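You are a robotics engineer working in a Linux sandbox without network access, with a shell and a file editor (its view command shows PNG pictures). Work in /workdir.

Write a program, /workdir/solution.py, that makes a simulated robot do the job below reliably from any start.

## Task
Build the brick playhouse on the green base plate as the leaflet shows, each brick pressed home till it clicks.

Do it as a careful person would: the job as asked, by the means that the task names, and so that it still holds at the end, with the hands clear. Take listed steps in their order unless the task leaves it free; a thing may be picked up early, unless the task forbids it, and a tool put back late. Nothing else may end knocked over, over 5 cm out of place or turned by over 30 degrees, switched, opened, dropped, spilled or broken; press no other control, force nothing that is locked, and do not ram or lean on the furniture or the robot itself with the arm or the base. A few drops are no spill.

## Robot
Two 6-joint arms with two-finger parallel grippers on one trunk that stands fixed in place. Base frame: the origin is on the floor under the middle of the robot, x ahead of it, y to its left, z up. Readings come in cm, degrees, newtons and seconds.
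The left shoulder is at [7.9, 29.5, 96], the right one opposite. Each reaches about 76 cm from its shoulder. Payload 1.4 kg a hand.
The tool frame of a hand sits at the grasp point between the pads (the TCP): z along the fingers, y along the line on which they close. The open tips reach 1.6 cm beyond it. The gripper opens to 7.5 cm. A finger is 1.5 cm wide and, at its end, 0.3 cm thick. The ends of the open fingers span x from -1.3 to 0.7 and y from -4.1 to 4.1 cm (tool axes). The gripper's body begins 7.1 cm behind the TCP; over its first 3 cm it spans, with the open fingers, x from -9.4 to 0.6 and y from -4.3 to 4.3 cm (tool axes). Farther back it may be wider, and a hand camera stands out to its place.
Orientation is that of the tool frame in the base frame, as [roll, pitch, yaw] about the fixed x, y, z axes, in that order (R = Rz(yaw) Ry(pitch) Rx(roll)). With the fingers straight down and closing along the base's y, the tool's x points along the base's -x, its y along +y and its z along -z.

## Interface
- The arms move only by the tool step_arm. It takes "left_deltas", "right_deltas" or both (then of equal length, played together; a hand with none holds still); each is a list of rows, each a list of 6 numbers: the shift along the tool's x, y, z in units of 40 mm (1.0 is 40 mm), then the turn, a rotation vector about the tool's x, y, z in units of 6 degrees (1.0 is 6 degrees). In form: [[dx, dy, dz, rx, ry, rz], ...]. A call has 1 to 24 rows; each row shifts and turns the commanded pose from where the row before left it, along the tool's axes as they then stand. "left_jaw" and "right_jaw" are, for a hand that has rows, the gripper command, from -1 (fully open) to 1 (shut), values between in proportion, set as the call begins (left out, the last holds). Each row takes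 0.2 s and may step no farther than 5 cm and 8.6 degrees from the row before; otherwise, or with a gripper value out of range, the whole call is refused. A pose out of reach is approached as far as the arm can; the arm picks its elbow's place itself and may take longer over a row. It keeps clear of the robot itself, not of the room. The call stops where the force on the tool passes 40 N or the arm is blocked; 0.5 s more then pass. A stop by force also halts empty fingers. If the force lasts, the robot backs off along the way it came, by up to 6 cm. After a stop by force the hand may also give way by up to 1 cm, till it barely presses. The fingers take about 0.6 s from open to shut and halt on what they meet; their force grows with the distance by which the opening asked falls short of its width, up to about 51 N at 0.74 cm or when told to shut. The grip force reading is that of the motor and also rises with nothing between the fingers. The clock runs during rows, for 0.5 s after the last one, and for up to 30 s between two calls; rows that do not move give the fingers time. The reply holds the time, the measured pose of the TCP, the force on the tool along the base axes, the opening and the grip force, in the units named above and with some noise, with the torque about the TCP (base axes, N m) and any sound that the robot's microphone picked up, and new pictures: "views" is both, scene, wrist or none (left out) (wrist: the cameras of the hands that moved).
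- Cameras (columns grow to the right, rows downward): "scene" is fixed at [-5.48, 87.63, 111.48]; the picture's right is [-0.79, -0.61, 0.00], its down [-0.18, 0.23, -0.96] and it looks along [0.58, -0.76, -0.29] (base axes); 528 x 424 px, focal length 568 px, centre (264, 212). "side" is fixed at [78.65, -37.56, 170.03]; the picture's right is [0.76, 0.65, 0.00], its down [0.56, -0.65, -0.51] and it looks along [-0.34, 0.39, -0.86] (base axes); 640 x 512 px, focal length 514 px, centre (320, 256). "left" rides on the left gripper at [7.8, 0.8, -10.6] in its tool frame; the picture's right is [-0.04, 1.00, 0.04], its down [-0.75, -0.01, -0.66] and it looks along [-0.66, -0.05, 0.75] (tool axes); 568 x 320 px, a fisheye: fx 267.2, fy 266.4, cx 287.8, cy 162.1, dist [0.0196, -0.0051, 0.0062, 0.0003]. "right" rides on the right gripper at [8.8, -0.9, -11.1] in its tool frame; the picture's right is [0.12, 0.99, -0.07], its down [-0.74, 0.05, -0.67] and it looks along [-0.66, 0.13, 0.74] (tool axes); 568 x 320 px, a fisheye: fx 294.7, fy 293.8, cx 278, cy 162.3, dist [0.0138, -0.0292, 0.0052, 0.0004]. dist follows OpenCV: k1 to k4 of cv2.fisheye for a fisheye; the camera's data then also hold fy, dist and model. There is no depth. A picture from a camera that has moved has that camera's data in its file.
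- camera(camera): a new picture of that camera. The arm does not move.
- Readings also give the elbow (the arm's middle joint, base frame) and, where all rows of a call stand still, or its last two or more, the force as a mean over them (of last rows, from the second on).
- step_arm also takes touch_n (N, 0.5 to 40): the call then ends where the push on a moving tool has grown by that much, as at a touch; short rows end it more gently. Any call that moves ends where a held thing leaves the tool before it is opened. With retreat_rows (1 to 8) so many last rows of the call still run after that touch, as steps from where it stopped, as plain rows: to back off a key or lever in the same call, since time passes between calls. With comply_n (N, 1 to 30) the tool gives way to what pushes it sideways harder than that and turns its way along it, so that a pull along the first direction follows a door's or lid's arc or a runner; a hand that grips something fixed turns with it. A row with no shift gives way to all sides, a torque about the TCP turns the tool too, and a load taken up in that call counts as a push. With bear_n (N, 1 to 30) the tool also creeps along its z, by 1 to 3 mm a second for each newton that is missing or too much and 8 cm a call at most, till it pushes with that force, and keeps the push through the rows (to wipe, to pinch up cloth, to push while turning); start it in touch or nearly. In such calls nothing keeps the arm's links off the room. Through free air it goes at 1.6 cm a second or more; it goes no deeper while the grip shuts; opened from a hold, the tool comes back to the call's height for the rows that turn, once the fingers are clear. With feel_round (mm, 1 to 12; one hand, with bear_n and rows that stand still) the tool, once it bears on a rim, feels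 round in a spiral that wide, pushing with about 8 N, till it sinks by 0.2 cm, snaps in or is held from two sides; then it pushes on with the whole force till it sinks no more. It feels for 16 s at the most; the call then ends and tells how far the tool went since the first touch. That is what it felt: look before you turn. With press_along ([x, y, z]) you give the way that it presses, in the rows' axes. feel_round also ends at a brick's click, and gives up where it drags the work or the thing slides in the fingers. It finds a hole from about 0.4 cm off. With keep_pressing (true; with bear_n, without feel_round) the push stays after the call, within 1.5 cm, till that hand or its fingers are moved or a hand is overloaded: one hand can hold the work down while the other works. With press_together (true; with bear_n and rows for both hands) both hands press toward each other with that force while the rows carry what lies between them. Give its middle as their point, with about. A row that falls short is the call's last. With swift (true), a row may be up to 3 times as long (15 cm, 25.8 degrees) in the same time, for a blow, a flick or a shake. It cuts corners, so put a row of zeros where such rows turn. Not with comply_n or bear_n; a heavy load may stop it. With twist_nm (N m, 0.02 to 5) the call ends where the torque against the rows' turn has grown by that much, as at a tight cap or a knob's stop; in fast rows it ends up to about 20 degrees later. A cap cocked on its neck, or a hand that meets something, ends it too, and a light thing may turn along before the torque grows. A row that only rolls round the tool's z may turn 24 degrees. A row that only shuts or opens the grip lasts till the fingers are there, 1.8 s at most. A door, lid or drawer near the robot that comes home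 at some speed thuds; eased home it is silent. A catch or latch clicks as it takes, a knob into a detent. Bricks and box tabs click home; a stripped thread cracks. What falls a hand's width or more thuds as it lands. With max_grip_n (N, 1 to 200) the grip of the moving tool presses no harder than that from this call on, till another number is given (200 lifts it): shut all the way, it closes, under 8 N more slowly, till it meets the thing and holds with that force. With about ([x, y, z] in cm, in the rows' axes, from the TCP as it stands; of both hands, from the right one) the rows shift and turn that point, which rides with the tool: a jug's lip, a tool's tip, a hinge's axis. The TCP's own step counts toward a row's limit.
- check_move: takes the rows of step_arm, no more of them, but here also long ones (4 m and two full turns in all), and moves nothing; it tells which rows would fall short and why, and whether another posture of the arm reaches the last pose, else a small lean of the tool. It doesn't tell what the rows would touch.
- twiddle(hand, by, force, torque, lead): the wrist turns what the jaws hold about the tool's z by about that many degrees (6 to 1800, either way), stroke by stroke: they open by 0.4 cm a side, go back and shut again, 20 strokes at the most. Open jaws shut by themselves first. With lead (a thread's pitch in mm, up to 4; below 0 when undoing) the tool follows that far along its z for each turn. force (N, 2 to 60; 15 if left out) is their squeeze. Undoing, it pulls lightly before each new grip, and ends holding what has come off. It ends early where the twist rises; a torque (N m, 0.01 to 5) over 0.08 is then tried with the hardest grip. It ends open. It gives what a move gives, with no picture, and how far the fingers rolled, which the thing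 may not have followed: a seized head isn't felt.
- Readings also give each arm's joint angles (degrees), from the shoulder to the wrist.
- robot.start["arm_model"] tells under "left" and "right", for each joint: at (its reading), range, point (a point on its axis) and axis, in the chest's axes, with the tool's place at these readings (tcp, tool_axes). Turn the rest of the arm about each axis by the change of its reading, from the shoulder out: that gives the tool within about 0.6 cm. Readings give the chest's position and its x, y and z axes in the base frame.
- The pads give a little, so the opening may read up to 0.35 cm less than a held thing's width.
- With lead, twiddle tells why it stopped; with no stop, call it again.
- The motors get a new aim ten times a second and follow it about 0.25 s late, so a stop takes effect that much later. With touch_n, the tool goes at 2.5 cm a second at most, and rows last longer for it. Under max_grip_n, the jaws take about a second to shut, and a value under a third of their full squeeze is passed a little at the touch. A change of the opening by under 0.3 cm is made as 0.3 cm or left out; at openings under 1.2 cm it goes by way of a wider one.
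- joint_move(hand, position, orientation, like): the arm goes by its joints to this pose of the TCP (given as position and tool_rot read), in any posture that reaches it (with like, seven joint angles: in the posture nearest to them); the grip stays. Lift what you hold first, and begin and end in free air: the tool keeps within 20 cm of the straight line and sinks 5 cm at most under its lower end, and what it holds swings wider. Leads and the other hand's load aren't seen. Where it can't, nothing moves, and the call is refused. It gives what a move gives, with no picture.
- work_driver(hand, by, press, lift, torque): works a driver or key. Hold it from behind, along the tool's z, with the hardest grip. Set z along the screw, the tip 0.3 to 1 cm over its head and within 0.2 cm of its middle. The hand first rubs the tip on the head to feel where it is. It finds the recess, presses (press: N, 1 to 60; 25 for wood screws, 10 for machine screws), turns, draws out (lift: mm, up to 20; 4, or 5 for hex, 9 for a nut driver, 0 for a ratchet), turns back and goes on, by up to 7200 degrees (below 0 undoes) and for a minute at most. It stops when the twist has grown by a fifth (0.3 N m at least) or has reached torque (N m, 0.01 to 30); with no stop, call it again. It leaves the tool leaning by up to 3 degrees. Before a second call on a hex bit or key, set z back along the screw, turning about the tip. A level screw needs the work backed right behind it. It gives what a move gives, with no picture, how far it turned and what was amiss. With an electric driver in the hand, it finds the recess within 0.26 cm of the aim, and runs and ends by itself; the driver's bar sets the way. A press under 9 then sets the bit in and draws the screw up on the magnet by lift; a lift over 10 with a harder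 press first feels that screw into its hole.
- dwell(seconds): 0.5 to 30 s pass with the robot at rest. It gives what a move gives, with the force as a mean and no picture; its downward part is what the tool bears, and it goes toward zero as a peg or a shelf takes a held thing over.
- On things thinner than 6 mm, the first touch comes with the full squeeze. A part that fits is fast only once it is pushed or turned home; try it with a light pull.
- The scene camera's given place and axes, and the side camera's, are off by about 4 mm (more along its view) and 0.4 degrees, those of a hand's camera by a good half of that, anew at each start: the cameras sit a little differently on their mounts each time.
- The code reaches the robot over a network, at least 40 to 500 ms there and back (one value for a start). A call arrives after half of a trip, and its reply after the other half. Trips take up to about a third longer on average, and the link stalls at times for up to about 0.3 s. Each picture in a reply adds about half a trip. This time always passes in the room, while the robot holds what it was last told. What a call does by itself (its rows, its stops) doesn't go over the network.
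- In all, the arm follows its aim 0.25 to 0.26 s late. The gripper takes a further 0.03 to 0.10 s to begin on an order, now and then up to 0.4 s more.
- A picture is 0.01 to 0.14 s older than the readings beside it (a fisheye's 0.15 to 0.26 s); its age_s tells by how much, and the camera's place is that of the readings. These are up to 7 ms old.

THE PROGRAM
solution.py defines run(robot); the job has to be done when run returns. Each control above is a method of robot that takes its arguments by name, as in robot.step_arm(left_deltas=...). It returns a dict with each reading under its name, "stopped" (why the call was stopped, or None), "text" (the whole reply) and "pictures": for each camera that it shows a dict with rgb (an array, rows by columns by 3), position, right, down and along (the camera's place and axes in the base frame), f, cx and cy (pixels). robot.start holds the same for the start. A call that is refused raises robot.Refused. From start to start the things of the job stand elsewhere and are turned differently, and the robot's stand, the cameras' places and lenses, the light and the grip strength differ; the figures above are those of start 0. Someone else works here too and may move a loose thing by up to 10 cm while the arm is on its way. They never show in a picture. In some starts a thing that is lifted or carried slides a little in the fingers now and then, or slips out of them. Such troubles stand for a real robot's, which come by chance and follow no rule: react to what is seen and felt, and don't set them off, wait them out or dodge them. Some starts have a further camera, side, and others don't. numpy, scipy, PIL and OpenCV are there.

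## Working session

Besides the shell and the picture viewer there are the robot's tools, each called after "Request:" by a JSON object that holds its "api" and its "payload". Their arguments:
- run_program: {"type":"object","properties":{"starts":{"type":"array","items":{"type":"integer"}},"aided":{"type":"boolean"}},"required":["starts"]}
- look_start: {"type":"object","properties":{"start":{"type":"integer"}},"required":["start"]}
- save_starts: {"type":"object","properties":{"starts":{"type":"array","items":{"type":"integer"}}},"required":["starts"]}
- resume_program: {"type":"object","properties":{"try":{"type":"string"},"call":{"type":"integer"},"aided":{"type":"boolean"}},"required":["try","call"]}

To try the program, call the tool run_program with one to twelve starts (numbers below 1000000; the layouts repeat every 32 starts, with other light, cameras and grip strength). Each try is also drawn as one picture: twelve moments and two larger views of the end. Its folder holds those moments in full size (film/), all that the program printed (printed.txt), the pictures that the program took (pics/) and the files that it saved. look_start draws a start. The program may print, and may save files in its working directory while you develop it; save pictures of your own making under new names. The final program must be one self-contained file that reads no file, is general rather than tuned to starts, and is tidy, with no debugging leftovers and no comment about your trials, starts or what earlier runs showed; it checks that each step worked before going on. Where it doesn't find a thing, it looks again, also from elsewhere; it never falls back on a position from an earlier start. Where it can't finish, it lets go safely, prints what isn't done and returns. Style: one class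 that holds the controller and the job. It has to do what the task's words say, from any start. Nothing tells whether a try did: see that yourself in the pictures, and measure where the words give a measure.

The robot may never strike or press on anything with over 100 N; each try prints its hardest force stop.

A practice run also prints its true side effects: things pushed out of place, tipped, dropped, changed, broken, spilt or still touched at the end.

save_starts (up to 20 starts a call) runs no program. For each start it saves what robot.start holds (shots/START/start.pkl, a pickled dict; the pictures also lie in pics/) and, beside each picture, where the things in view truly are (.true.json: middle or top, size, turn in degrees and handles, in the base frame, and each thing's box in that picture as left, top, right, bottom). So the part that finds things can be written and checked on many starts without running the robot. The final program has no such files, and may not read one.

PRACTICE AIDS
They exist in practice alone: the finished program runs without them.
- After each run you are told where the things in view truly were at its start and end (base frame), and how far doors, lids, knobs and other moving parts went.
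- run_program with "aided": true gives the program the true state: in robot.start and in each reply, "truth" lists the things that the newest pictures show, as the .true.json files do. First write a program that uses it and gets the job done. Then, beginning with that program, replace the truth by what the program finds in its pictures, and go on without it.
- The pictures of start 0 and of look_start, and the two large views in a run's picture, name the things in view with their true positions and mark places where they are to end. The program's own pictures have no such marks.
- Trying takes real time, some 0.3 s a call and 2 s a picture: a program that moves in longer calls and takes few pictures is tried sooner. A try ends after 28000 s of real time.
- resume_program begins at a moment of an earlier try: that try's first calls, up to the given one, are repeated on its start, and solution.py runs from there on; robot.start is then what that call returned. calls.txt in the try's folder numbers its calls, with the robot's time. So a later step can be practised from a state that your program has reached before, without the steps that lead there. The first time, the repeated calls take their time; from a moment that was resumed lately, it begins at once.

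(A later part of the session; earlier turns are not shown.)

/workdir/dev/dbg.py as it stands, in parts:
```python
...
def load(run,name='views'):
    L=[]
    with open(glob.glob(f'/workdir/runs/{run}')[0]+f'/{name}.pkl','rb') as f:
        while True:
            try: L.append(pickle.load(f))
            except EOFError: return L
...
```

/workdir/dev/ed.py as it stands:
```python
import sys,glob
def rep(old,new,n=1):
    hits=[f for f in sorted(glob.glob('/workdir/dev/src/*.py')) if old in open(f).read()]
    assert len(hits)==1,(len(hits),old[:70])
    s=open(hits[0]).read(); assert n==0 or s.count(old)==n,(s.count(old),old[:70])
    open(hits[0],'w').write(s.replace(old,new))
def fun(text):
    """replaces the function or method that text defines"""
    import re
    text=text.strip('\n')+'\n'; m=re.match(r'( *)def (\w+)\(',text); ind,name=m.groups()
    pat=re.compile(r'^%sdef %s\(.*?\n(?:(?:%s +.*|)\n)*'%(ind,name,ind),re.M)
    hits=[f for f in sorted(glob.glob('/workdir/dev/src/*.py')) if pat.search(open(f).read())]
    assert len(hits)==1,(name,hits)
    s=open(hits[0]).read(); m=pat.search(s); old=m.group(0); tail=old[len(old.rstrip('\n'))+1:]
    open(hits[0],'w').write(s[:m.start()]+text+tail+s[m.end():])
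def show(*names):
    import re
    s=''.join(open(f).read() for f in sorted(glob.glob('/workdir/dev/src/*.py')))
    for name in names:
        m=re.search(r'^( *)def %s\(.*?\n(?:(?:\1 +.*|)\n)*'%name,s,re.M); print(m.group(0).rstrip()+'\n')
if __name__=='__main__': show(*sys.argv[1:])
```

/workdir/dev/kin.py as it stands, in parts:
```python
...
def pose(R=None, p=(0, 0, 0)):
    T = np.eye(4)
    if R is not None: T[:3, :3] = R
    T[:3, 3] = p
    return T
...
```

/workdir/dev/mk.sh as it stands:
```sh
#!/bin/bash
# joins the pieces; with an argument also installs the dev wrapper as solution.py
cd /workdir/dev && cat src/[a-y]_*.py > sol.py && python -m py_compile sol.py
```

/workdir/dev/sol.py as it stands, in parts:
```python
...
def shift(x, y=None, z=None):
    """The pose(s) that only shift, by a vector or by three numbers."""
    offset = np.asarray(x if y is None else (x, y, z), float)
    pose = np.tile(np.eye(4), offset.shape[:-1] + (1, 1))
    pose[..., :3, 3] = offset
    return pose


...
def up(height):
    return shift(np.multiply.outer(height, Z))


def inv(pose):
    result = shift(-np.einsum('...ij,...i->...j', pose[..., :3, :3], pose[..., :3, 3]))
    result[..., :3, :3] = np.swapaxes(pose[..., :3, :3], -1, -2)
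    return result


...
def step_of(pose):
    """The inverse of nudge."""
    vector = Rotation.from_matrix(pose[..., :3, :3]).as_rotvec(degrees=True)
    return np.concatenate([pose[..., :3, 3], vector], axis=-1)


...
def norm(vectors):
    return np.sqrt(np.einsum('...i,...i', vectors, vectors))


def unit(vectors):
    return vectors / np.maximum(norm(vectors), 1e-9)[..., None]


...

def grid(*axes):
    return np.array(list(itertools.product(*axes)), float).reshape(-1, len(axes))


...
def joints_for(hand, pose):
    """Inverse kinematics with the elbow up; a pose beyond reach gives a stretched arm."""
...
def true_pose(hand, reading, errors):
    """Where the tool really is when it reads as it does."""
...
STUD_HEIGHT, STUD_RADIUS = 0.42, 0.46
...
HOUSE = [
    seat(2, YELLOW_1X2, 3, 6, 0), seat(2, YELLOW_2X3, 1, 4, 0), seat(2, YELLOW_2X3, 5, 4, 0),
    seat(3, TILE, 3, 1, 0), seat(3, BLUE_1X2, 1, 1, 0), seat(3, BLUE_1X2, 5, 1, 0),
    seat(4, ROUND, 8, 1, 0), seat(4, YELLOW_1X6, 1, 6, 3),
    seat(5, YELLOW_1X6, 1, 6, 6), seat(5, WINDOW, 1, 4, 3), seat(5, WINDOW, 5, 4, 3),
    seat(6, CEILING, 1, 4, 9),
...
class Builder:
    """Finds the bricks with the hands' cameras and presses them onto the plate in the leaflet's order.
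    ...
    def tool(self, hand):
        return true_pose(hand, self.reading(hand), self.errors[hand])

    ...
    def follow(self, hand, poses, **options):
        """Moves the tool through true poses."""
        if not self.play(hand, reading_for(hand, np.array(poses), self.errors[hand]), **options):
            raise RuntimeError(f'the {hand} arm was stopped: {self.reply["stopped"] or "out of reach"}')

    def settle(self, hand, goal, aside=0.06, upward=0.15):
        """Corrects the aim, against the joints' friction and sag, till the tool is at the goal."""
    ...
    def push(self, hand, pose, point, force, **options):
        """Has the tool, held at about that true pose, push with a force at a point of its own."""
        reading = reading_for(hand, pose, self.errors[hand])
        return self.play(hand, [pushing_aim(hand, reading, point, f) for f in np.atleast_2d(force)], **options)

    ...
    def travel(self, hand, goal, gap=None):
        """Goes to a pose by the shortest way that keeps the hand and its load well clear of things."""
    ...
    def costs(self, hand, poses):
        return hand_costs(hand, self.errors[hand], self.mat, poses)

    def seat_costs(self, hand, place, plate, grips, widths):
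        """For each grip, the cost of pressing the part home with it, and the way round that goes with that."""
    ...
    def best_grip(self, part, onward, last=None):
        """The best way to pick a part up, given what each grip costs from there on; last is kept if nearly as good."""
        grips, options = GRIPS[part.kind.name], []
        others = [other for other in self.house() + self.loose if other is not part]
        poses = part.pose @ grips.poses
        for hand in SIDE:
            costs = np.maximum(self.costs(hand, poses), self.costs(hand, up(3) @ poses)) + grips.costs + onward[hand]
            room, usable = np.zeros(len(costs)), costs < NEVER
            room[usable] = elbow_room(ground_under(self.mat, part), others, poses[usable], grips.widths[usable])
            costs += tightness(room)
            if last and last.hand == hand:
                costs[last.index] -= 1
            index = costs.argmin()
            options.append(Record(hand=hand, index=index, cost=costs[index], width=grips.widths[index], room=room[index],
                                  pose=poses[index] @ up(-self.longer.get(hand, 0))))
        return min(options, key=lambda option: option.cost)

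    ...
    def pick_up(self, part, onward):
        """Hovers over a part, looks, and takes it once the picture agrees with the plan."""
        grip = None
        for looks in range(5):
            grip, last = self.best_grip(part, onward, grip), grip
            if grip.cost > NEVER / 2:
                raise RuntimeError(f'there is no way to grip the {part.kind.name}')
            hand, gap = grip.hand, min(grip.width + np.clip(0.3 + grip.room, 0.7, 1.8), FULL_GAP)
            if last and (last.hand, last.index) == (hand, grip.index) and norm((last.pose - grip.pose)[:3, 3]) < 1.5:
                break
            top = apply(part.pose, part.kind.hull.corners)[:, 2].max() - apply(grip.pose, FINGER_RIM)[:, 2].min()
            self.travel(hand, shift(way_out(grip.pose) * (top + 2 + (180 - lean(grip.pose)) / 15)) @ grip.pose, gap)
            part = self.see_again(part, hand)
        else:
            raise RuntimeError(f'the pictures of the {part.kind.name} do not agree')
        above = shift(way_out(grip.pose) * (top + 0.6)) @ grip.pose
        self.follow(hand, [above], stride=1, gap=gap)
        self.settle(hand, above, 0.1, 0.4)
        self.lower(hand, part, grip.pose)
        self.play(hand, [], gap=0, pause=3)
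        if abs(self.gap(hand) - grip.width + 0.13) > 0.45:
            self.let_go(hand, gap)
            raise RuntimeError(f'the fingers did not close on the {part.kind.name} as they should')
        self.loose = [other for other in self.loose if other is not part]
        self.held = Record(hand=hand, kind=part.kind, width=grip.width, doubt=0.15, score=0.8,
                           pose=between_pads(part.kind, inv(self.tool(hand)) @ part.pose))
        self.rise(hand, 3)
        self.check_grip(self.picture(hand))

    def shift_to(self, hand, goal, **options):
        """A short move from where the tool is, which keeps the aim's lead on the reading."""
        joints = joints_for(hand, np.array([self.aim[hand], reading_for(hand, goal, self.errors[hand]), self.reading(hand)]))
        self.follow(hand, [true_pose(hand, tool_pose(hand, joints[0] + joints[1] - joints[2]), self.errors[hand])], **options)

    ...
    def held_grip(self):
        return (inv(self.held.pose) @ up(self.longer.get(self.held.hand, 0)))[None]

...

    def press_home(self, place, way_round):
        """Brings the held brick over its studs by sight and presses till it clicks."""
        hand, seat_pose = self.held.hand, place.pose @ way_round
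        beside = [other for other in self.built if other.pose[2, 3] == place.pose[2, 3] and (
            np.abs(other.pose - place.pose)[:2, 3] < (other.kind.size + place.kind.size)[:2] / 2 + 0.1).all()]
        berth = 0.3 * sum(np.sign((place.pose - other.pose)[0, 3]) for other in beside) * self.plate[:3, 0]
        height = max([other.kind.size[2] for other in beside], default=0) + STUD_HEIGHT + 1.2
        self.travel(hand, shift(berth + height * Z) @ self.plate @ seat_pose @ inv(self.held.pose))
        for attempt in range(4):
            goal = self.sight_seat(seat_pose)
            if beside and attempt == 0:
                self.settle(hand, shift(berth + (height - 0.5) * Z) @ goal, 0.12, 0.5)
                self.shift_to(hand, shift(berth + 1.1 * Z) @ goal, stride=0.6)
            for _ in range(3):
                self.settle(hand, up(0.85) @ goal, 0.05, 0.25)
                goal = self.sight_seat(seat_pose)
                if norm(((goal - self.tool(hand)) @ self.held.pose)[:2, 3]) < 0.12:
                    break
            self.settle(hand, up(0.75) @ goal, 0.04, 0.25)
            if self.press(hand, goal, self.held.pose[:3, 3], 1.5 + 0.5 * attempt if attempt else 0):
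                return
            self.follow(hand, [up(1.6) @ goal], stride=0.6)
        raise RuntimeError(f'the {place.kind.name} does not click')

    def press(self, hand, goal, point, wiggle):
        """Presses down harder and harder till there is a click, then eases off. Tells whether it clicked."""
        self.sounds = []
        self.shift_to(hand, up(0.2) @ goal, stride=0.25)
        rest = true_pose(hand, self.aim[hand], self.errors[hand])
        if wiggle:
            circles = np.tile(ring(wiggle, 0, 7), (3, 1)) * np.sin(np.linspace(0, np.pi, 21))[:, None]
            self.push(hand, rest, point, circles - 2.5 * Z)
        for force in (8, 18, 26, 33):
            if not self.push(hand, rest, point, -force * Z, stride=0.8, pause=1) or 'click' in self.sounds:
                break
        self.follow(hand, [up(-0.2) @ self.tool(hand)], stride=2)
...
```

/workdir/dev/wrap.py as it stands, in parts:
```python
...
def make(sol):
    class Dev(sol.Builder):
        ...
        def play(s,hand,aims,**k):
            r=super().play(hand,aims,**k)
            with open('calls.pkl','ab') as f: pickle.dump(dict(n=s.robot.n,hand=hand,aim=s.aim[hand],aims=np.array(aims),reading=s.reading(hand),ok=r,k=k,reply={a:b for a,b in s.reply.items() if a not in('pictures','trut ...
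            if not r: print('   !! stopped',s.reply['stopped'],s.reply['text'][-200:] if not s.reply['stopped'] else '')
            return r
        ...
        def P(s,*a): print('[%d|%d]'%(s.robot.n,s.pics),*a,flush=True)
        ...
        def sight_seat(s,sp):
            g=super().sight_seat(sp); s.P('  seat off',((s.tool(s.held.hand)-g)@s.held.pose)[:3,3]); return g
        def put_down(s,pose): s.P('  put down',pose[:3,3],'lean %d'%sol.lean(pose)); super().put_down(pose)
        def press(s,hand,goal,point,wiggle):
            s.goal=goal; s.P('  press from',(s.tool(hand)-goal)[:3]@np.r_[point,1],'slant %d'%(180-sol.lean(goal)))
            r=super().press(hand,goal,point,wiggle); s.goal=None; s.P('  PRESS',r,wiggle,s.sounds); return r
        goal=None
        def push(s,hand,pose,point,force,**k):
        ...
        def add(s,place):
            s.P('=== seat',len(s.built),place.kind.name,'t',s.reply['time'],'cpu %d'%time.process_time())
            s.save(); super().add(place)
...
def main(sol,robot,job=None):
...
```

```bash
cd /workdir/dev && cat > t1.py <<'E'
from dbg import *
C=load('015*','calls'); prev=None; D=[]
for c in C:
    h=c['hand']; r=c['reading']; a=c['aim']; j=np.delete(c['reply'][h+'_joint angles'],2)
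    if prev is not None and c['reply'][h+'_wrist_force'][2]<2.5 and prev['reply'][h+'_wrist_force'][2]<2.5:
        w=lambda A,B: np.r_[10*(A-B)[:3,3],step_of(A@inv(B))[3:]]
        D.append(np.r_[c['n'],w(a,prev['aim']),w(r,a),joints_for(h,a)-joints_for(h,prev['aim']),joints_for(h,r)-joints_for(h,a),j-joints_for(h,r),c['reply'][h+'_wrist_force'],c['reply']['time']-prev['reply']['time']])
    prev=c
D=np.array(D)
np.set_printoptions(precision=1)
for d in D[8:48]: print(int(d[0]),'cmd',d[1:4],'err',d[7:10],10*d[10:13],'F',d[31:34],'%.1f'%d[34])
np.set_printoptions(precision=2)
print('joint reading - ik',D[:,25:31].std(0))
m=norm(D[:,1:4])>0
for k in range(6):
    A=np.c_[np.ones(m.sum()),np.tanh(D[m,13+k]/.2)]; x,*_=np.linalg.lstsq(A,D[m,19+k],rcond=None); print(k,x,(D[m,19+k]-A@x).std())
print(D[m,7:13].std(0)); print(np.corrcoef(D[m,7:13].T))
E
python t1.py | tr -s ' '
```

```text
70 cmd [0. 0. 0.] err [-1.8 -1.5 -0.2] [ 0.9 0.4 -2.6] F [ 0.3 -1.1 0.4] 1.1
71 cmd [10.4 0.1 5.2] err [-2.2 -0.4 1.3] [ 0.1 -0. -1.4] F [-2.4 2.9 0.8] 1.8
72 cmd [ 1.8 -0.9 -0.4] err [-1.9 -1.5 1.1] [-1.4 -0.1 -1. ] F [-6.1 6.8 -0.5] 0.9
73 cmd [0.1 0.7 0.1] err [-0.8 -1.4 1.1] [-2.7 -1.2 0.4] F [-1.1 1. 0.4] 1.0
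74 cmd [-1. 0.1 0. ] err [-0.1 -1.6 1.1] [-3.1 -3.2 -3.4] F [ 0.5 -0.8 0.6] 1.0
75 cmd [-0.7 0.1 0. ] err [-1.2 -0.4 -0.1] [-0.5 0.9 -2.2] F [-2. 2.4 -0.3] 0.9
76 cmd [ 0.8 -1. 1. ] err [-0.6 -1.4 0.1] [ 0.5 -1.9 -3.9] F [ 6.7 -6.7 -1. ] 1.1
77 cmd [-0.4 0.7 -0.1] err [-1.1 -0.4 -1. ] [ 1.8 3.3 -4. ] F [-1.2 -0.1 -1.1] 1.0
78 cmd [0. 0. 0.] err [-1.1 -0.4 -0.9] [ 1.8 2.3 -4. ] F [-0.7 0.5 -0.9] 1.0
79 cmd [ 3.2 -0.8 -3.2] err [-2.1 -0.7 0.2] [-2.3 1. -5.5] F [ 0.1 0.8 -0.1] 1.3
80 cmd [ 1. 0.3 -3.6] err [-1.7 -1.5 1.5] [-5.4 0.7 -2.8] F [-1.8 0.8 1.6] 1.2
81 cmd [-0.4 0.7 -3.4] err [-1.3 -1. 1.7] [-2.6 -2.6 -2.3] F [-0.3 1.2 0.1] 1.2
82 cmd [-0.4 -0.5 -2.7] err [-0.7 -0.6 2.8] [ 1.3 -2.1 -0.7] F [ 0.5 -0.5 -0.2] 1.2
86 cmd [0. 0. 0.] err [-0.2 1.2 -5.7] [ 5. 3.6 -0.3] F [ 1.8 -1.5 -1.5] 1.0
87 cmd [-4. -2.5 -1.9] err [-0.7 1.7 -2.7] [ 1.7 2.8 -0.7] F [-4.1 5.5 -1.4] 1.6
88 cmd [ 0.5 -0.5 -5.5] err [-0.3 0.8 1.9] [-2.6 -0. -1.3] F [-1.2 2.6 -0.2] 1.3
89 cmd [-0.4 0.9 -6.6] err [ 0.4 -0.1 3.2] [-2.9 -0.9 -1.7] F [-0.7 1.6 0.1] 1.4
90 cmd [-0.6 1. -3.7] err [ 0.9 -1.4 3.7] [-4.2 -2.8 -2.2] F [-0.1 0.6 0.3] 1.2
94 cmd [0. 0. 0.] err [-1.9 0.7 -4.4] [ 5.9 3.9 -1.3] F [-0.7 -0.2 -0.1] 1.0
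95 cmd [ 3. 3.4 -3.7] err [-1.6 0.1 -2.8] [ 4.3 0.9 -3.5] F [ 3.9 -4.3 -1.5] 1.6
96 cmd [-0.3 0.6 -4. ] err [-1.3 -0.7 0.5] [ 1.8 1.9 -2.7] F [-1. 1.2 0.5] 1.3
97 cmd [-0.3 0.9 -5.3] err [-0.8 -0.6 1.4] [-1.8 0.9 -1.8] F [-1.2 -0.2 0.6] 1.4
98 cmd [-0.5 -0.2 -3.3] err [-0.8 -0.6 1.9] [-4.3 -0.2 -2. ] F [-0.5 -0.9 0.1] 1.2
102 cmd [0. 0. 0.] err [-1.6 3.7 -4.9] [5.6 5.9 1.1] F [ 0. 0.2 -1. ] 0.9
103 cmd [ 0.5 -7.8 -3.1] err [0.5 1.3 2.2] [-2.1 0.8 -2.1] F [-0.1 0.6 0.2] 1.8
104 cmd [-2. 2.4 -9.6] err [-0.2 0.2 1.2] [-1.8 -2.4 -3.1] F [0.4 0.6 0.5] 1.8
105 cmd [ 0.7 1.1 -1. ] err [0.1 0.7 1.9] [-1.4 -1.6 -2. ] F [ 5. -5.6 -0.7] 0.9
106 cmd [-0.3 -0.5 -3.2] err [-0.8 -0.4 2.4] [ 0.1 -0.8 -3. ] F [-4.9 5.1 1.1] 1.2
110 cmd [0. 0. 0.] err [-1.6 -0.1 -4.2] [2.5 1.7 0.1] F [ 1.4 -1.4 -0.5] 1.0
111 cmd [ 5.2 1.6 -3.8] err [-1.9 -0.9 1.1] [ 3.6 -1. -2. ] F [-4.6 3.8 1.1] 1.6
112 cmd [ 0.3 0.8 -7.8] err [-1.2 -0.9 1.3] [-2.2 -1.5 -3. ] F [-2. 1.4 0.2] 1.6
113 cmd [-0.8 -0.1 -2.2] err [-2.2 -0.7 1. ] [-3.1 -2.2 -3. ] F [-5.9 7.7 2. ] 0.9
114 cmd [ 1. -0.1 -2.2] err [-2.4 0.1 1.6] [-2.9 -1.9 -2. ] F [-0.8 1.6 0.8] 1.0
118 cmd [0. 0. 0.] err [-0.7 1.4 -4.4] [ 3.3 4.3 -0.9] F [ 1.3 0. -1.2] 1.0
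119 cmd [-2.9 -2.8 -3.6] err [-0.9 1.5 -3.1] [2.5 4.9 0.3] F [ 2.4 -2.2 -0.4] 1.6
120 cmd [ 0.2 -0.1 -3.8] err [-0.2 0.3 -1.5] [ 0.5 0.5 -0.6] F [ 4.1 -5.1 -0.4] 1.1
121 cmd [-0.7 1.3 -3.7] err [0.4 0.9 0.2] [0.6 2.1 0.7] F [-5.6 5.3 0.6] 1.2
122 cmd [-0.7 -0.6 -4.1] err [ 0.6 -0.3 1.7] [-2.3 -0.3 -0.2] F [ 2.1 -1.5 0.8] 1.2
126 cmd [0. 0. 0.] err [-2.9 2.3 -5.9] [4.2 2.4 0.3] F [-1.1 -0.5 -1.6] 0.9
127 cmd [ 4. 0.7 -2.2] err [-1.2 0.4 0.2] [ 1.2 -0.6 -1.5] F [-1.9 1.6 0.5] 1.4
joint reading - ik [0.03 0.06 0.08 0.07 0.04 0.04]
0 [ 0.11 -0.12] 0.1120745093585515
1 [-0.03 -0.37] 0.30080808554534966
2 [ 0.34 -0.15] 0.4647135411635817
3 [-0.22 -0.12] 0.326163773254447
4 [-0.05 -0.14] 0.14089523289622458
5 [-0.09 -0.14] 0.14220325026169758
[1.06 0.93 2.08 0.26 0.23 0.16]
[[ 1. -0.13 0.44 -0.28 -0.29 0.14]
 [-0.13 1. -0.54 0.45 0.51 0.18]
 [ 0.44 -0.54 1. -0.65 -0.81 -0.06]
 [-0.28 0.45 -0.65 1. 0.53 -0.06]
 [-0.29 0.51 -0.81 0.53 1. 0.09]
 [ 0.14 0.18 -0.06 -0.06 0.09 1. ]]
```

```bash
cd /workdir/dev
cat > e1.py <<'E'
from ed import *
fun('''
    def press_home(self, place, way_round):
        """Brings the held brick over its studs by sight and presses till it clicks."""
        hand, seat_pose = self.held.hand, place.pose @ way_round
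        beside = [other for other in self.built if other.pose[2, 3] == place.pose[2, 3] and (
            np.abs(other.pose - place.pose)[:2, 3] < (other.kind.size + place.kind.size)[:2] / 2 + 0.1).all()]
        berth = 0.3 * sum(np.sign((place.pose - other.pose)[0, 3]) for other in beside) * self.plate[:3, 0]
        height = max([other.kind.size[2] for other in beside], default=0) + STUD_HEIGHT + 1.6
        self.travel(hand, shift(berth + height * Z) @ self.plate @ seat_pose @ inv(self.held.pose))
        goal = self.sight_seat(seat_pose)
        if beside:
            self.settle(hand, shift(berth + (height - 0.8) * Z) @ goal, 0.15, 0.5)
            self.shift_to(hand, shift(berth + 1.1 * Z) @ goal, stride=0.6)
        for attempt in range(4):
            for _ in range(3):
                self.settle(hand, up(0.9) @ goal, 0.1, 0.3)
                goal = self.sight_seat(seat_pose)
                if norm(self.short_of(goal)[:2]) < 0.25:
                    break
            self.shift_to(hand, up(0.4) @ goal, stride=0.3)
            self.sounds = []
            self.feel(hand)
            goal = self.sight_seat(seat_pose)
            if self.sounds[-1:] == ['click'] or self.short_of(goal)[2] < 0.12:
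                return
            self.follow(hand, [up(1.3) @ goal], stride=0.6)
        raise RuntimeError(f'the {place.kind.name} does not click')

    def short_of(self, goal):
        """Where the held part is, from where it would be with the tool at the goal."""
        return ((self.tool(self.held.hand) - goal) @ self.held.pose)[:3, 3]

    def feel(self, hand):
        self.play(hand, [], pause=4, bear_n=22, feel_round=3, press_along=(-self.tool(hand)[2, :3]).tolist())
''')
rep('''            if last and (last.hand, last.index) == (hand, grip.index) and norm((last.pose - grip.pose)[:3, 3]) < 1.5:''',
'''            if last and last.hand == hand and alike(last.pose, grip.pose):''')
rep('''                costs[last.index] -= 1''','''                costs -= alike(last.pose, poses)''')
rep('''Record(hand=hand, index=index, cost''','''Record(hand=hand, cost''')
rep('''def grid(*axes):''','''def alike(pose, others):
    """Which of the others are within a finger's width and about 8 degrees of a pose."""
    difference = (others - pose)[..., :3, :]
    return (norm(difference[..., 3]) < 1.5) & (norm(norm(difference[..., :3])) < 0.2)


def grid(*axes):''')
E
python e1.py && sh mk.sh && python - <<'E'
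s=open('wrap.py').read()
s=s.replace("        goal=None\n","""        def feel(s,hand):
            t=s.reply['time']; T=s.tool(hand); super().feel(hand); r=s.reply
            s.P('  FEEL %.1f s'%(r['time']-t),(s.tool(hand)-T)[:3,3],r[hand+'_wrist_force'],r['stopped'],r.get('heard'),[v for k,v in r.items() if 'since' in k])
        goal=None
""")
s=s.replace("((s.tool(s.held.hand)-g)@s.held.pose)[:3,3]); return g","s.short_of(g),sol.step_of(s.tool(s.held.hand)@sol.inv(g))[3:],'Fz',s.reply[s.held.hand+'_wrist_force'][2],s.reply.get('heard') or ''); return g")
open('wrap.py','w').write(s)
E
cat > ../solution.py <<'E'
import sys; sys.path.insert(0,'/workdir/dev')
import sol, wrap
from sol import *
def job(b):
    def stop(): raise LookupError
    b.recover=stop
    for place in HOUSE[:8]: b.add(place)
def run(robot):
    wrap.main(sol, robot, job)
E
```

```text
(no output)
```

Request:
{"api": "resume_program", "payload": {"try": "013_start5", "call": 58, "aided": true}}

```text
start 5: the program ran to its end; ended at 158 s after 0 calls; force stops 0; side effects: none; picture: runs/016_start5/film.png
truly, at the start (base frame, cm): green base plate middle [42.1, 5.0, 74.7], turned -90.0 degrees; yellow two-by-three brick middle [45.8, 40.3, 75.4], turned -121.0 degrees; yellow two-by-three brick middle [30.4, -4.9, 75.4], turned 169.0 degrees; yellow one-by-two brick middle [40.2, 42.9, 75.4], turned -54.0 degrees; grey two-by-two building tile middle [50.1, -22.4, 74.5], turned -177.0 degrees; blue one-by-two brick middle [30.0, 38.8, 75.4], turned 171.0 degrees; blue one-by-two brick middle [32.2, 8.4, 75.4], turned 154.0 degrees; yellow one-by-six brick middle [30.1, -36.1, 75.4], turned 7.0 degrees; red round brick middle [26.6, -25.5, 75.4], turned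 116.0 degrees; yellow one-by-six brick middle [31.0, -13.8, 75.4], turned 82.0 degrees; white one-by-two window frame middle [30.9, 31.3, 76.3], turned 91.0 degrees; white one-by-two window frame middle [45.4, -10.0, 76.3], turned 35.0 degrees; white three-by-six building plate middle [35.0, 22.5, 74.7], turned 82.0 degrees; yellow two-by-three brick middle [38.6, -47.4, 74.5], turned 88.0 degrees; orange two-by-three sloped brick middle [26.8, -11.5, 75.4], turned 171.0 degrees; orange two-by-three sloped brick middle [44.5, -36.1, 75.4], turned -54.0 degrees
truly, at the end (base frame, cm): green base plate middle [42.1, 5.0, 74.7], turned -90.0 degrees; yellow two-by-three brick middle [45.8, 40.3, 75.4], turned -121.0 degrees; yellow two-by-three brick middle [30.4, -4.9, 75.4], turned 169.0 degrees; yellow one-by-two brick middle [40.2, 42.9, 75.4], turned -54.0 degrees; grey two-by-two building tile middle [50.1, -22.4, 74.5], turned -177.0 degrees; blue one-by-two brick middle [30.0, 38.8, 75.4], turned 171.0 degrees; blue one-by-two brick middle [32.2, 8.4, 75.4], turned 154.0 degrees; yellow one-by-six brick middle [30.1, -36.1, 75.4], turned 7.0 degrees; red round brick middle [26.6, -25.5, 75.4], turned 116.0 degrees; yellow one-by-six brick middle [31.0, -13.8, 75.4], turned 82.0 degrees; white one-by-two window frame middle [30.9, 31.3, 76.3], turned 91.0 degrees; white one-by-two window frame middle [45.4, -10.0, 76.3], turned 35.0 degrees; white three-by-six building plate middle [35.0, 22.5, 74.7], turned 82.0 degrees; yellow two-by-three brick middle [38.6, -47.4, 74.5], turned 88.0 degrees; orange two-by-three sloped brick middle [26.8, -11.5, 75.4], turned 171.0 degrees; orange two-by-three sloped brick middle [44.5, -36.1, 75.4], turned -54.0 degrees
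built 0
```

```bash
cd /workdir; grep -v "held sc" runs/016_start5/log.txt | cut -c1-260 | tr -s ' ' | sed 's/0\././g'
```

```text
[58|23] === seat 0 yellow 1x2 brick t 157.9 cpu 0
Traceback (most recent call last):
 File "/workdir/dev/wrap.py", line 74, in main
 if job: job(b)
 ~~~^^^
 File "solution.py", line 7, in job
 for place in HOUSE[:8]: b.add(place)
 ~~~~~^^^^^^^
 File "/workdir/dev/wrap.py", line 51, in add
 s.save(); super().add(place)
 ~~~~~~^^
 File "/workdir/dev/wrap.py", line 53, in save
 def save(s): pickle.dump(s.dump(),open('state%d.pkl'%s.robot.n,'wb'))
 ~~~~~~~~~~~^^^^^^^^^^^^^^^^^^^^^^^^^^^^^^^^^^^^^^^^^^^^^
AttributeError: Can't get local object 'job.<locals>.stop'
[58|23] END built 0 t 157.9 cpu 0
```

```bash
cd /workdir && sed -i 's/def stop(): raise LookupError/def stop(s): raise LookupError/; s/b.recover=stop/type(b).recover=stop/' solution.py && cat > lg <<'E'
#!/bin/sh
# lg run [grep -v pattern]
grep -v -E "${2:-held sc}" /workdir/runs/$1*/log.txt -h | cut -c1-260 | tr -s ' ' | sed 's/\([^0-9]\)0\./\1./g; s/stopped in row//; s/; the commanded pose is now the measured one/;=M/'
E
chmod +x lg
```

```text
(no output)
```

Request:
{"api": "resume_program", "payload": {"try": "013_start5", "call": 58, "aided": true}}

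```text
start 5: the program ran to its end; ended at 300 s after 45 calls; force stops 0; side effects: playhouse is still touched; picture: runs/017_start5/film.png
truly, at the start (base frame, cm): green base plate middle [42.1, 5.0, 74.7], turned -90.0 degrees; yellow two-by-three brick middle [45.8, 40.3, 75.4], turned -121.0 degrees; yellow two-by-three brick middle [30.4, -4.9, 75.4], turned 169.0 degrees; yellow one-by-two brick middle [40.2, 42.9, 75.4], turned -54.0 degrees; grey two-by-two building tile middle [50.1, -22.4, 74.5], turned -177.0 degrees; blue one-by-two brick middle [30.0, 38.8, 75.4], turned 171.0 degrees; blue one-by-two brick middle [32.2, 8.4, 75.4], turned 154.0 degrees; yellow one-by-six brick middle [30.1, -36.1, 75.4], turned 7.0 degrees; red round brick middle [26.6, -25.5, 75.4], turned 116.0 degrees; yellow one-by-six brick middle [31.0, -13.8, 75.4], turned 82.0 degrees; white one-by-two window frame middle [30.9, 31.3, 76.3], turned 91.0 degrees; white one-by-two window frame middle [45.4, -10.0, 76.3], turned 35.0 degrees; white three-by-six building plate middle [35.0, 22.5, 74.7], turned 82.0 degrees; yellow two-by-three brick middle [38.6, -47.4, 74.5], turned 88.0 degrees; orange two-by-three sloped brick middle [26.8, -11.5, 75.4], turned 171.0 degrees; orange two-by-three sloped brick middle [44.5, -36.1, 75.4], turned -54.0 degrees
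truly, at the end (base frame, cm): green base plate middle [42.1, 5.0, 74.7], turned -90.0 degrees; yellow two-by-three brick middle [45.9, 40.3, 75.4], turned -121.0 degrees; yellow two-by-three brick middle [30.4, -4.9, 75.4], turned 169.0 degrees; yellow one-by-two brick middle [38.0, 3.4, 76.4], turned 90.0 degrees; grey two-by-two building tile middle [50.2, -22.4, 74.5], turned -177.0 degrees; blue one-by-two brick middle [30.0, 38.8, 75.4], turned 171.0 degrees; blue one-by-two brick middle [32.2, 8.4, 75.4], turned 154.0 degrees; yellow one-by-six brick middle [30.1, -36.1, 75.4], turned 7.0 degrees; red round brick middle [26.6, -25.5, 75.4], turned 116.0 degrees; yellow one-by-six brick middle [31.1, -13.8, 75.4], turned 82.0 degrees; white one-by-two window frame middle [30.9, 31.3, 76.3], turned 91.0 degrees; white one-by-two window frame middle [45.4, -10.0, 76.3], turned 35.0 degrees; white three-by-six building plate middle [35.0, 22.5, 74.7], turned 82.0 degrees; yellow two-by-three brick middle [38.6, -47.4, 74.5], turned 88.0 degrees; orange two-by-three sloped brick middle [26.8, -11.5, 75.4], turned 171.0 degrees; orange two-by-three sloped brick middle [44.6, -36.1, 75.4], turned -54.0 degrees
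built 0
```

```bash
cd /workdir; ./lg 017
```

```text
[58|23] === seat 0 yellow 1x2 brick t 157.9 cpu 0
[58|23] pick yellow 1x2 brick [39.79 42.82 74.79] lean 0 sc .81
[67|24] grip left sc .85 slant 0 miss [.13 .16 .12] {'left': .01}
[73|26] seat off [-.02 .1 1.55] [-.09 -.34 .03] Fz .3 
[75|27] seat off [-.01 .04 .96] [ .14 .11 -.03] Fz .1 
[77|27] FEEL 18.1 s [-.03 -.2 -.22] [-3.3, 2.3, 10.1] None None [[.0, .0, .0]]
[78|28] seat off [ .14 -.09 .27] [ .09 -1.01 .47] Fz 10.9 
[83|29] seat off [-.25 -.08 .27] [-.3 .7 -.03] Fz -.9 
[84|30] seat off [-.27 -.09 .27] [-.39 .74 -.01] Fz 3.8 
[85|31] seat off [-.27 -.09 .29] [-.45 .77 -.02] Fz 2.4 
[87|31] FEEL 17.8 s [ .03 . -.16] [.1, -2.0, 10.4] None None [[.01, -.02, -.01]]
[88|32] seat off [-.23 .03 .28] [-.02 -.16 .2 ] Fz 10.8 
[92|33] seat off [-.22 .02 .28] [-.33 .67 -.16] Fz 11.7 
[94|33] FEEL 17.0 s [-.14 -.26 .03] [.3, -.6, 12.3] None None [[.06, -.02, -.01]]
[95|34] seat off [-.1 -.02 .25] [-.27 -1.22 -.17] Fz 11.3 
[99|35] seat off [-.1 -.02 .25] [-.38 .12 -.06] Fz 9.6 
[101|35] FEEL 17.1 s [-.03 -.01 . ] [3.2, -3.9, 10.0] None None [[-.02, .01, -.02]]
[102|36] seat off [-.11 -.03 .24] [-.73 . -.57] Fz 11.0 
step 2: the yellow 1x2 brick does not click; trying again
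Traceback (most recent call last):
 File "/workdir/dev/sol.py", line 1546, in add
 self.press_home(place, way_round[0])
 ~~~~~~~~~~~~~~~^^^^^^^^^^^^^^^^^^^^^
 File "/workdir/dev/sol.py", line 1508, in press_home
 raise RuntimeError(f'the {place.kind.name} does not click')
RuntimeError: the yellow 1x2 brick does not click

During handling of the above exception, another exception occurred:

Traceback (most recent call last):
 File "/workdir/dev/wrap.py", line 74, in main
 if job: job(b)
 ~~~^^^
 File "solution.py", line 7, in job
 for place in HOUSE[:8]: b.add(place)
 ~~~~~^^^^^^^
 File "/workdir/dev/wrap.py", line 51, in add
 s.save(); super().add(place)
 ~~~~~~~~~~~^^^^^^^
 File "/workdir/dev/sol.py", line 1552, in add
 self.recover()
 ~~~~~~~~~~~~^^
 File "solution.py", line 5, in stop
 def stop(s): raise LookupError
 ^^^^^^^^^^^^^^^^^
LookupError
[103|36] END built 0 t 299.7 cpu 2
```

```bash
cd /workdir
cat > solution.py <<'E'
import sys; sys.path.insert(0,'/workdir/dev')
import sol, wrap
from sol import *
def job(b):
    place=HOUSE[1]; held=b.held; hand=held.hand
    cost,wr=b.seat_costs(hand,place,b.plate,b.held_grip(),held.width); sp=place.pose@wr[0]
    goal=b.sight_seat(sp); pt=held.pose[:3,3]
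    def see(*a):
        g=sol.Builder.sight_seat(b,sp); b.P(*a,'vis',b.short_of(g),step_of(b.tool(hand)@inv(g))[3:],'read',b.short_of(goal),'F',b.reply[hand+'_mean force'],b.sounds); return g
    for o,d in (((-.3,.3),X),((.3,-.3),Y),((.2,.2),None)):
        b.settle(hand,shift(*o,.9)@goal,.1,.3); b.shift_to(hand,shift(*o,.35)@goal,stride=.3)
        rest=true_pose(hand,b.aim[hand],b.errors[hand])
        b.push(hand,rest,pt,-3*Z,stride=.6); g=see('touch')
        if d is None: d=-unit((b.short_of(g)-(0,-.045,0))*(1,1,0))
        for f in (.6,1.2,1.6,2,2.4,2.8,3.4,4):
            b.push(hand,rest,pt,-3*Z+f*d,stride=.15); g=see('lat',f)
            if b.short_of(g)@d>.3: break
        if o[0]!=.2: b.follow(hand,[up(1.5)@goal],stride=1); goal=b.sight_seat(sp)
    rest=b.tool(hand)
    for f in (6,9,12,15,18,18,21,24):
        b.push(hand,rest,pt,-f*Z,stride=.6); g=see('press',f)
        if b.sounds: break
    b.follow(hand,[up(-.2)@b.tool(hand)],stride=2); see('ease')
def run(robot):
    wrap.main(sol, robot, job)
E
ls runs/015_start5/state*; echo /workdir/runs/015_start5/state78.pkl > dev/resume.txt
```

```text
runs/015_start5/state78.pkl
```

Request:
{"api": "resume_program", "payload": {"try": "015_start5", "call": 78, "aided": true}}

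```text
start 5: the simulator could not run this start; take another
```

```bash
cd /workdir; ./lg 018
```

```text
grep: /workdir/runs/018*/log.txt: No such file or directory
```

```bash
cd /workdir; ls runs | tail -3; head -3 runs/015_start5/calls.txt; sed -n '18,22p;76,80p' runs/015_start5/calls.txt; wc -l runs/015_start5/calls.txt; ls runs/018* 2>/dev/null
```

```text
015_start5
016_start5
017_start5
1 4.9 s step_arm
2 10.3 s step_arm
3 15.3 s step_arm
18 53.4 s step_arm
19 54.4 s step_arm
20 58.3 s step_arm
21 59.3 s step_arm
22 62.3 s step_arm
76 186.6 s step_arm
77 187.6 s step_arm
78 188.6 s step_arm
79 189.9 s step_arm
80 191.1 s step_arm
182 runs/015_start5/calls.txt
```

Request:
{"api": "resume_program", "payload": {"try": "015_start5", "call": 78, "aided": true}}

```text
start 5: the program ran to its end; ended at 285 s after 77 calls; force stops 0; side effects: playhouse is still touched; picture: runs/019_start5/film.png
truly, at the start (base frame, cm): green base plate middle [42.1, 5.0, 74.7], turned -90.0 degrees; yellow two-by-three brick middle [45.8, 40.3, 75.4], turned -121.0 degrees; yellow two-by-three brick middle [30.4, -4.9, 75.4], turned 169.0 degrees; yellow one-by-two brick middle [40.2, 42.9, 75.4], turned -54.0 degrees; grey two-by-two building tile middle [50.1, -22.4, 74.5], turned -177.0 degrees; blue one-by-two brick middle [30.0, 38.8, 75.4], turned 171.0 degrees; blue one-by-two brick middle [32.2, 8.4, 75.4], turned 154.0 degrees; yellow one-by-six brick middle [30.1, -36.1, 75.4], turned 7.0 degrees; red round brick middle [26.6, -25.5, 75.4], turned 116.0 degrees; yellow one-by-six brick middle [31.0, -13.8, 75.4], turned 82.0 degrees; white one-by-two window frame middle [30.9, 31.3, 76.3], turned 91.0 degrees; white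 one-by-two window frame middle [45.4, -10.0, 76.3], turned 35.0 degrees; white three-by-six building plate middle [35.0, 22.5, 74.7], turned 82.0 degrees; yellow two-by-three brick middle [38.6, -47.4, 74.5], turned 88.0 degrees; orange two-by-three sloped brick middle [26.8, -11.5, 75.4], turned 171.0 degrees; orange two-by-three sloped brick middle [44.5, -36.1, 75.4], turned -54.0 degrees
truly, at the end (base frame, cm): green base plate middle [44.5, 3.9, 74.7], turned -91.0 degrees; yellow two-by-three brick middle [42.0, -0.8, 76.3], turned 179.0 degrees; yellow two-by-three brick middle [30.4, -4.9, 75.4], turned 169.0 degrees; yellow one-by-two brick middle [40.2, 42.9, 75.4], turned -54.0 degrees; grey two-by-two building tile middle [50.1, -22.4, 74.5], turned -177.0 degrees; blue one-by-two brick middle [30.0, 38.8, 75.4], turned 171.0 degrees; blue one-by-two brick middle [32.2, 8.4, 75.4], turned 154.0 degrees; yellow one-by-six brick middle [30.0, -36.1, 75.4], turned 7.0 degrees; red round brick middle [26.6, -25.5, 75.4], turned 116.0 degrees; yellow one-by-six brick middle [31.0, -13.8, 75.4], turned 82.0 degrees; white one-by-two window frame middle [30.9, 31.3, 76.3], turned 91.0 degrees; white one-by-two window frame middle [45.4, -10.0, 76.3], turned 35.0 degrees; white three-by-six building plate middle [35.0, 22.5, 74.7], turned 82.0 degrees; yellow two-by-three brick middle [38.6, -47.4, 74.5], turned 88.0 degrees; orange two-by-three sloped brick middle [26.8, -11.5, 75.4], turned 171.0 degrees; orange two-by-three sloped brick middle [44.5, -36.1, 75.4], turned -54.0 degrees
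built 0
```

```bash
cd /workdir; ls runs | tail -1; ./lg 018
```

```text
019_start5grep: /workdir/runs/018*/log.txt: No such file or directory
```

```bash
cd /workdir; ./lg 019
```

```text
[79|28] seat off [-.04 .08 1.31] [-.03 .49 -.14] Fz .3 
[83|29] touch vis [-.24 .39 .39] [-.35 -.33 .23] read [-.33 .23 .38] F [-.29, .55, 1.27] []
[85|30] lat .6 vis [-.14 .29 .38] [-.46 -.45 -.13] read [-.11 .24 .37] F [.01, -.76, 2.37] []
[87|31] lat 1.2 vis [.04 .13 .41] [-.75 -.88 -.12] read [.12 .14 .43] F [1.16, -1.71, 2.34] []
[89|32] lat 1.6 vis [.07 .11 .42] [-.96 -1.08 -.14] read [.16 .12 .39] F [-2.41, 1.71, 1.81] []
[91|33] lat 2 vis [.34 .02 .45] [-.96 -1.72 -.07] read [.41 .03 .42] F [.52, -1.6, 2.16] []
[93|34] seat off [.17 .13 1.63] [-. -.51 -. ] Fz .4 
[98|35] touch vis [ .41 -.34 .4 ] [.12 .2 .04] read [ .35 -.45 .32] F [.48, .03, 3.27] []
[100|36] lat .6 vis [ .41 -.33 .4 ] [.1 .14 .02] read [ .38 -.32 .35] F [-.98, .68, 2.69] []
[102|37] lat 1.2 vis [ .37 -.28 .39] [.13 .02 .34] read [ .36 -.18 .35] F [1.52, -1.6, 3.68] []
[104|38] lat 1.6 vis [ .16 -.03 .38] [.78 .52 .32] read [.19 .13 .35] F [-2.41, 1.96, 2.99] []
[106|39] lat 2 vis [ .15 -.03 .39] [.66 .5 .19] read [.19 .18 .36] F [.66, -2.01, 3.46] []
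[108|40] lat 2.4 vis [ .15 -.03 .38] [.76 .59 .13] read [.18 .23 .37] F [-1.06, -.16, 2.68] []
[110|41] lat 2.8 vis [ .14 -.03 .39] [.97 .43 .15] read [.15 .28 .38] F [.28, -1.54, 2.56] []
[112|42] lat 3.4 vis [ .13 -.03 .4 ] [1.18 .53 .12] read [.13 .4 .38] F [1.29, -3.81, 3.32] []
[114|43] lat 4 vis [-.1 .78 .56] [3.5 1.4 .92] read [-.19 1.59 .55] F [-.96, -.29, 2.06] []
[116|44] seat off [ .02 -.19 1.01] [.75 .16 .55] Fz -.3 
[121|45] touch vis [-. -.04 .34] [-.49 .32 -.42] read [.14 .09 .25] F [-.89, .22, .92] []
[123|46] lat .6 vis [-. -.06 .29] [-.51 .22 -.12] read [.2 .06 .21] F [-1.13, .45, 1.13] []
[125|47] lat 1.2 vis [-. -.05 .3 ] [-.69 .11 -.14] read [ .36 -.04 .19] F [-.47, .12, .82] []
[127|48] lat 1.6 vis [-. -.05 .3 ] [-.99 -.24 -.19] read [ .49 -.12 .18] F [-.91, .03, 1.06] []
[129|49] lat 2 vis [ . -.05 .29] [-1.16 -.56 -.15] read [ .69 -.28 .19] F [.12, -.53, 1.14] []
[131|50] lat 2.4 vis [ . -.06 .32] [-2.01 -1.71 -.28] read [ 1.27 -.71 .22] F [-1.38, .55, .38] []
[133|51] lat 2.8 vis [ . -.06 .34] [-2.35 -2.17 -.31] read [ 1.52 -.92 .24] F [-1.63, 1.37, .38] []
[135|52] lat 3.4 vis [-. -.06 .37] [-3.18 -3.05 -.41] read [ 2.02 -1.23 .25] F [.01, -.16, .0] []
[137|53] lat 4 vis [-. -.07 .42] [-3.47 -4.47 -.91] read [ 2.66 -1.6 .41] F [-.42, .46, -.53] []
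[139|54] press 6 vis [-. -.06 .37] [-4.07 -4.65 -.69] read [ 2.46 -1.69 .14] F [.53, -.04, 4.3] []
[141|55] press 9 vis [ .01 -.06 .28] [-4. -4.64 -.57] read [ 2.45 -1.67 .03] F [.33, -.37, 7.22] []
[143|56] press 12 vis [ .01 -.06 .25] [-4.07 -4.66 -.43] read [ 2.4 -1.68 -.03] F [.26, -.2, 10.04] []
[145|57] press 15 vis [ .01 -.06 .25] [-4.06 -4.66 -.44] read [ 2.41 -1.64 -.09] F [1.02, -.89, 13.63] []
[147|58] press 18 vis [ .01 -.06 .25] [-4.04 -4.55 -.44] read [ 2.31 -1.68 -.13] F [.57, -.04, 16.14] []
[149|59] press 18 vis [ .01 -.06 .24] [-4.06 -4.53 -.47] read [ 2.31 -1.68 -.13] F [.69, -.25, 16.02] []
[151|60] press 21 vis [ .01 -.06 .23] [-4.09 -4.38 -.48] read [ 2.31 -1.63 -.18] F [1.86, -1.7, 19.04] []
[153|61] press 24 vis [ .01 -.07 .22] [-4.48 -4.14 -.52] read [ 2.26 -1.65 -.22] F [.08, .71, 21.8] []
[155|62] ease vis [ . -.06 .24] [-4.57 -4.45 -.5 ] read [ 2.46 -1.76 .12] F [.87, -.68, 1.08] []
[155|62] END built 0 t 285.0 cpu 4
```

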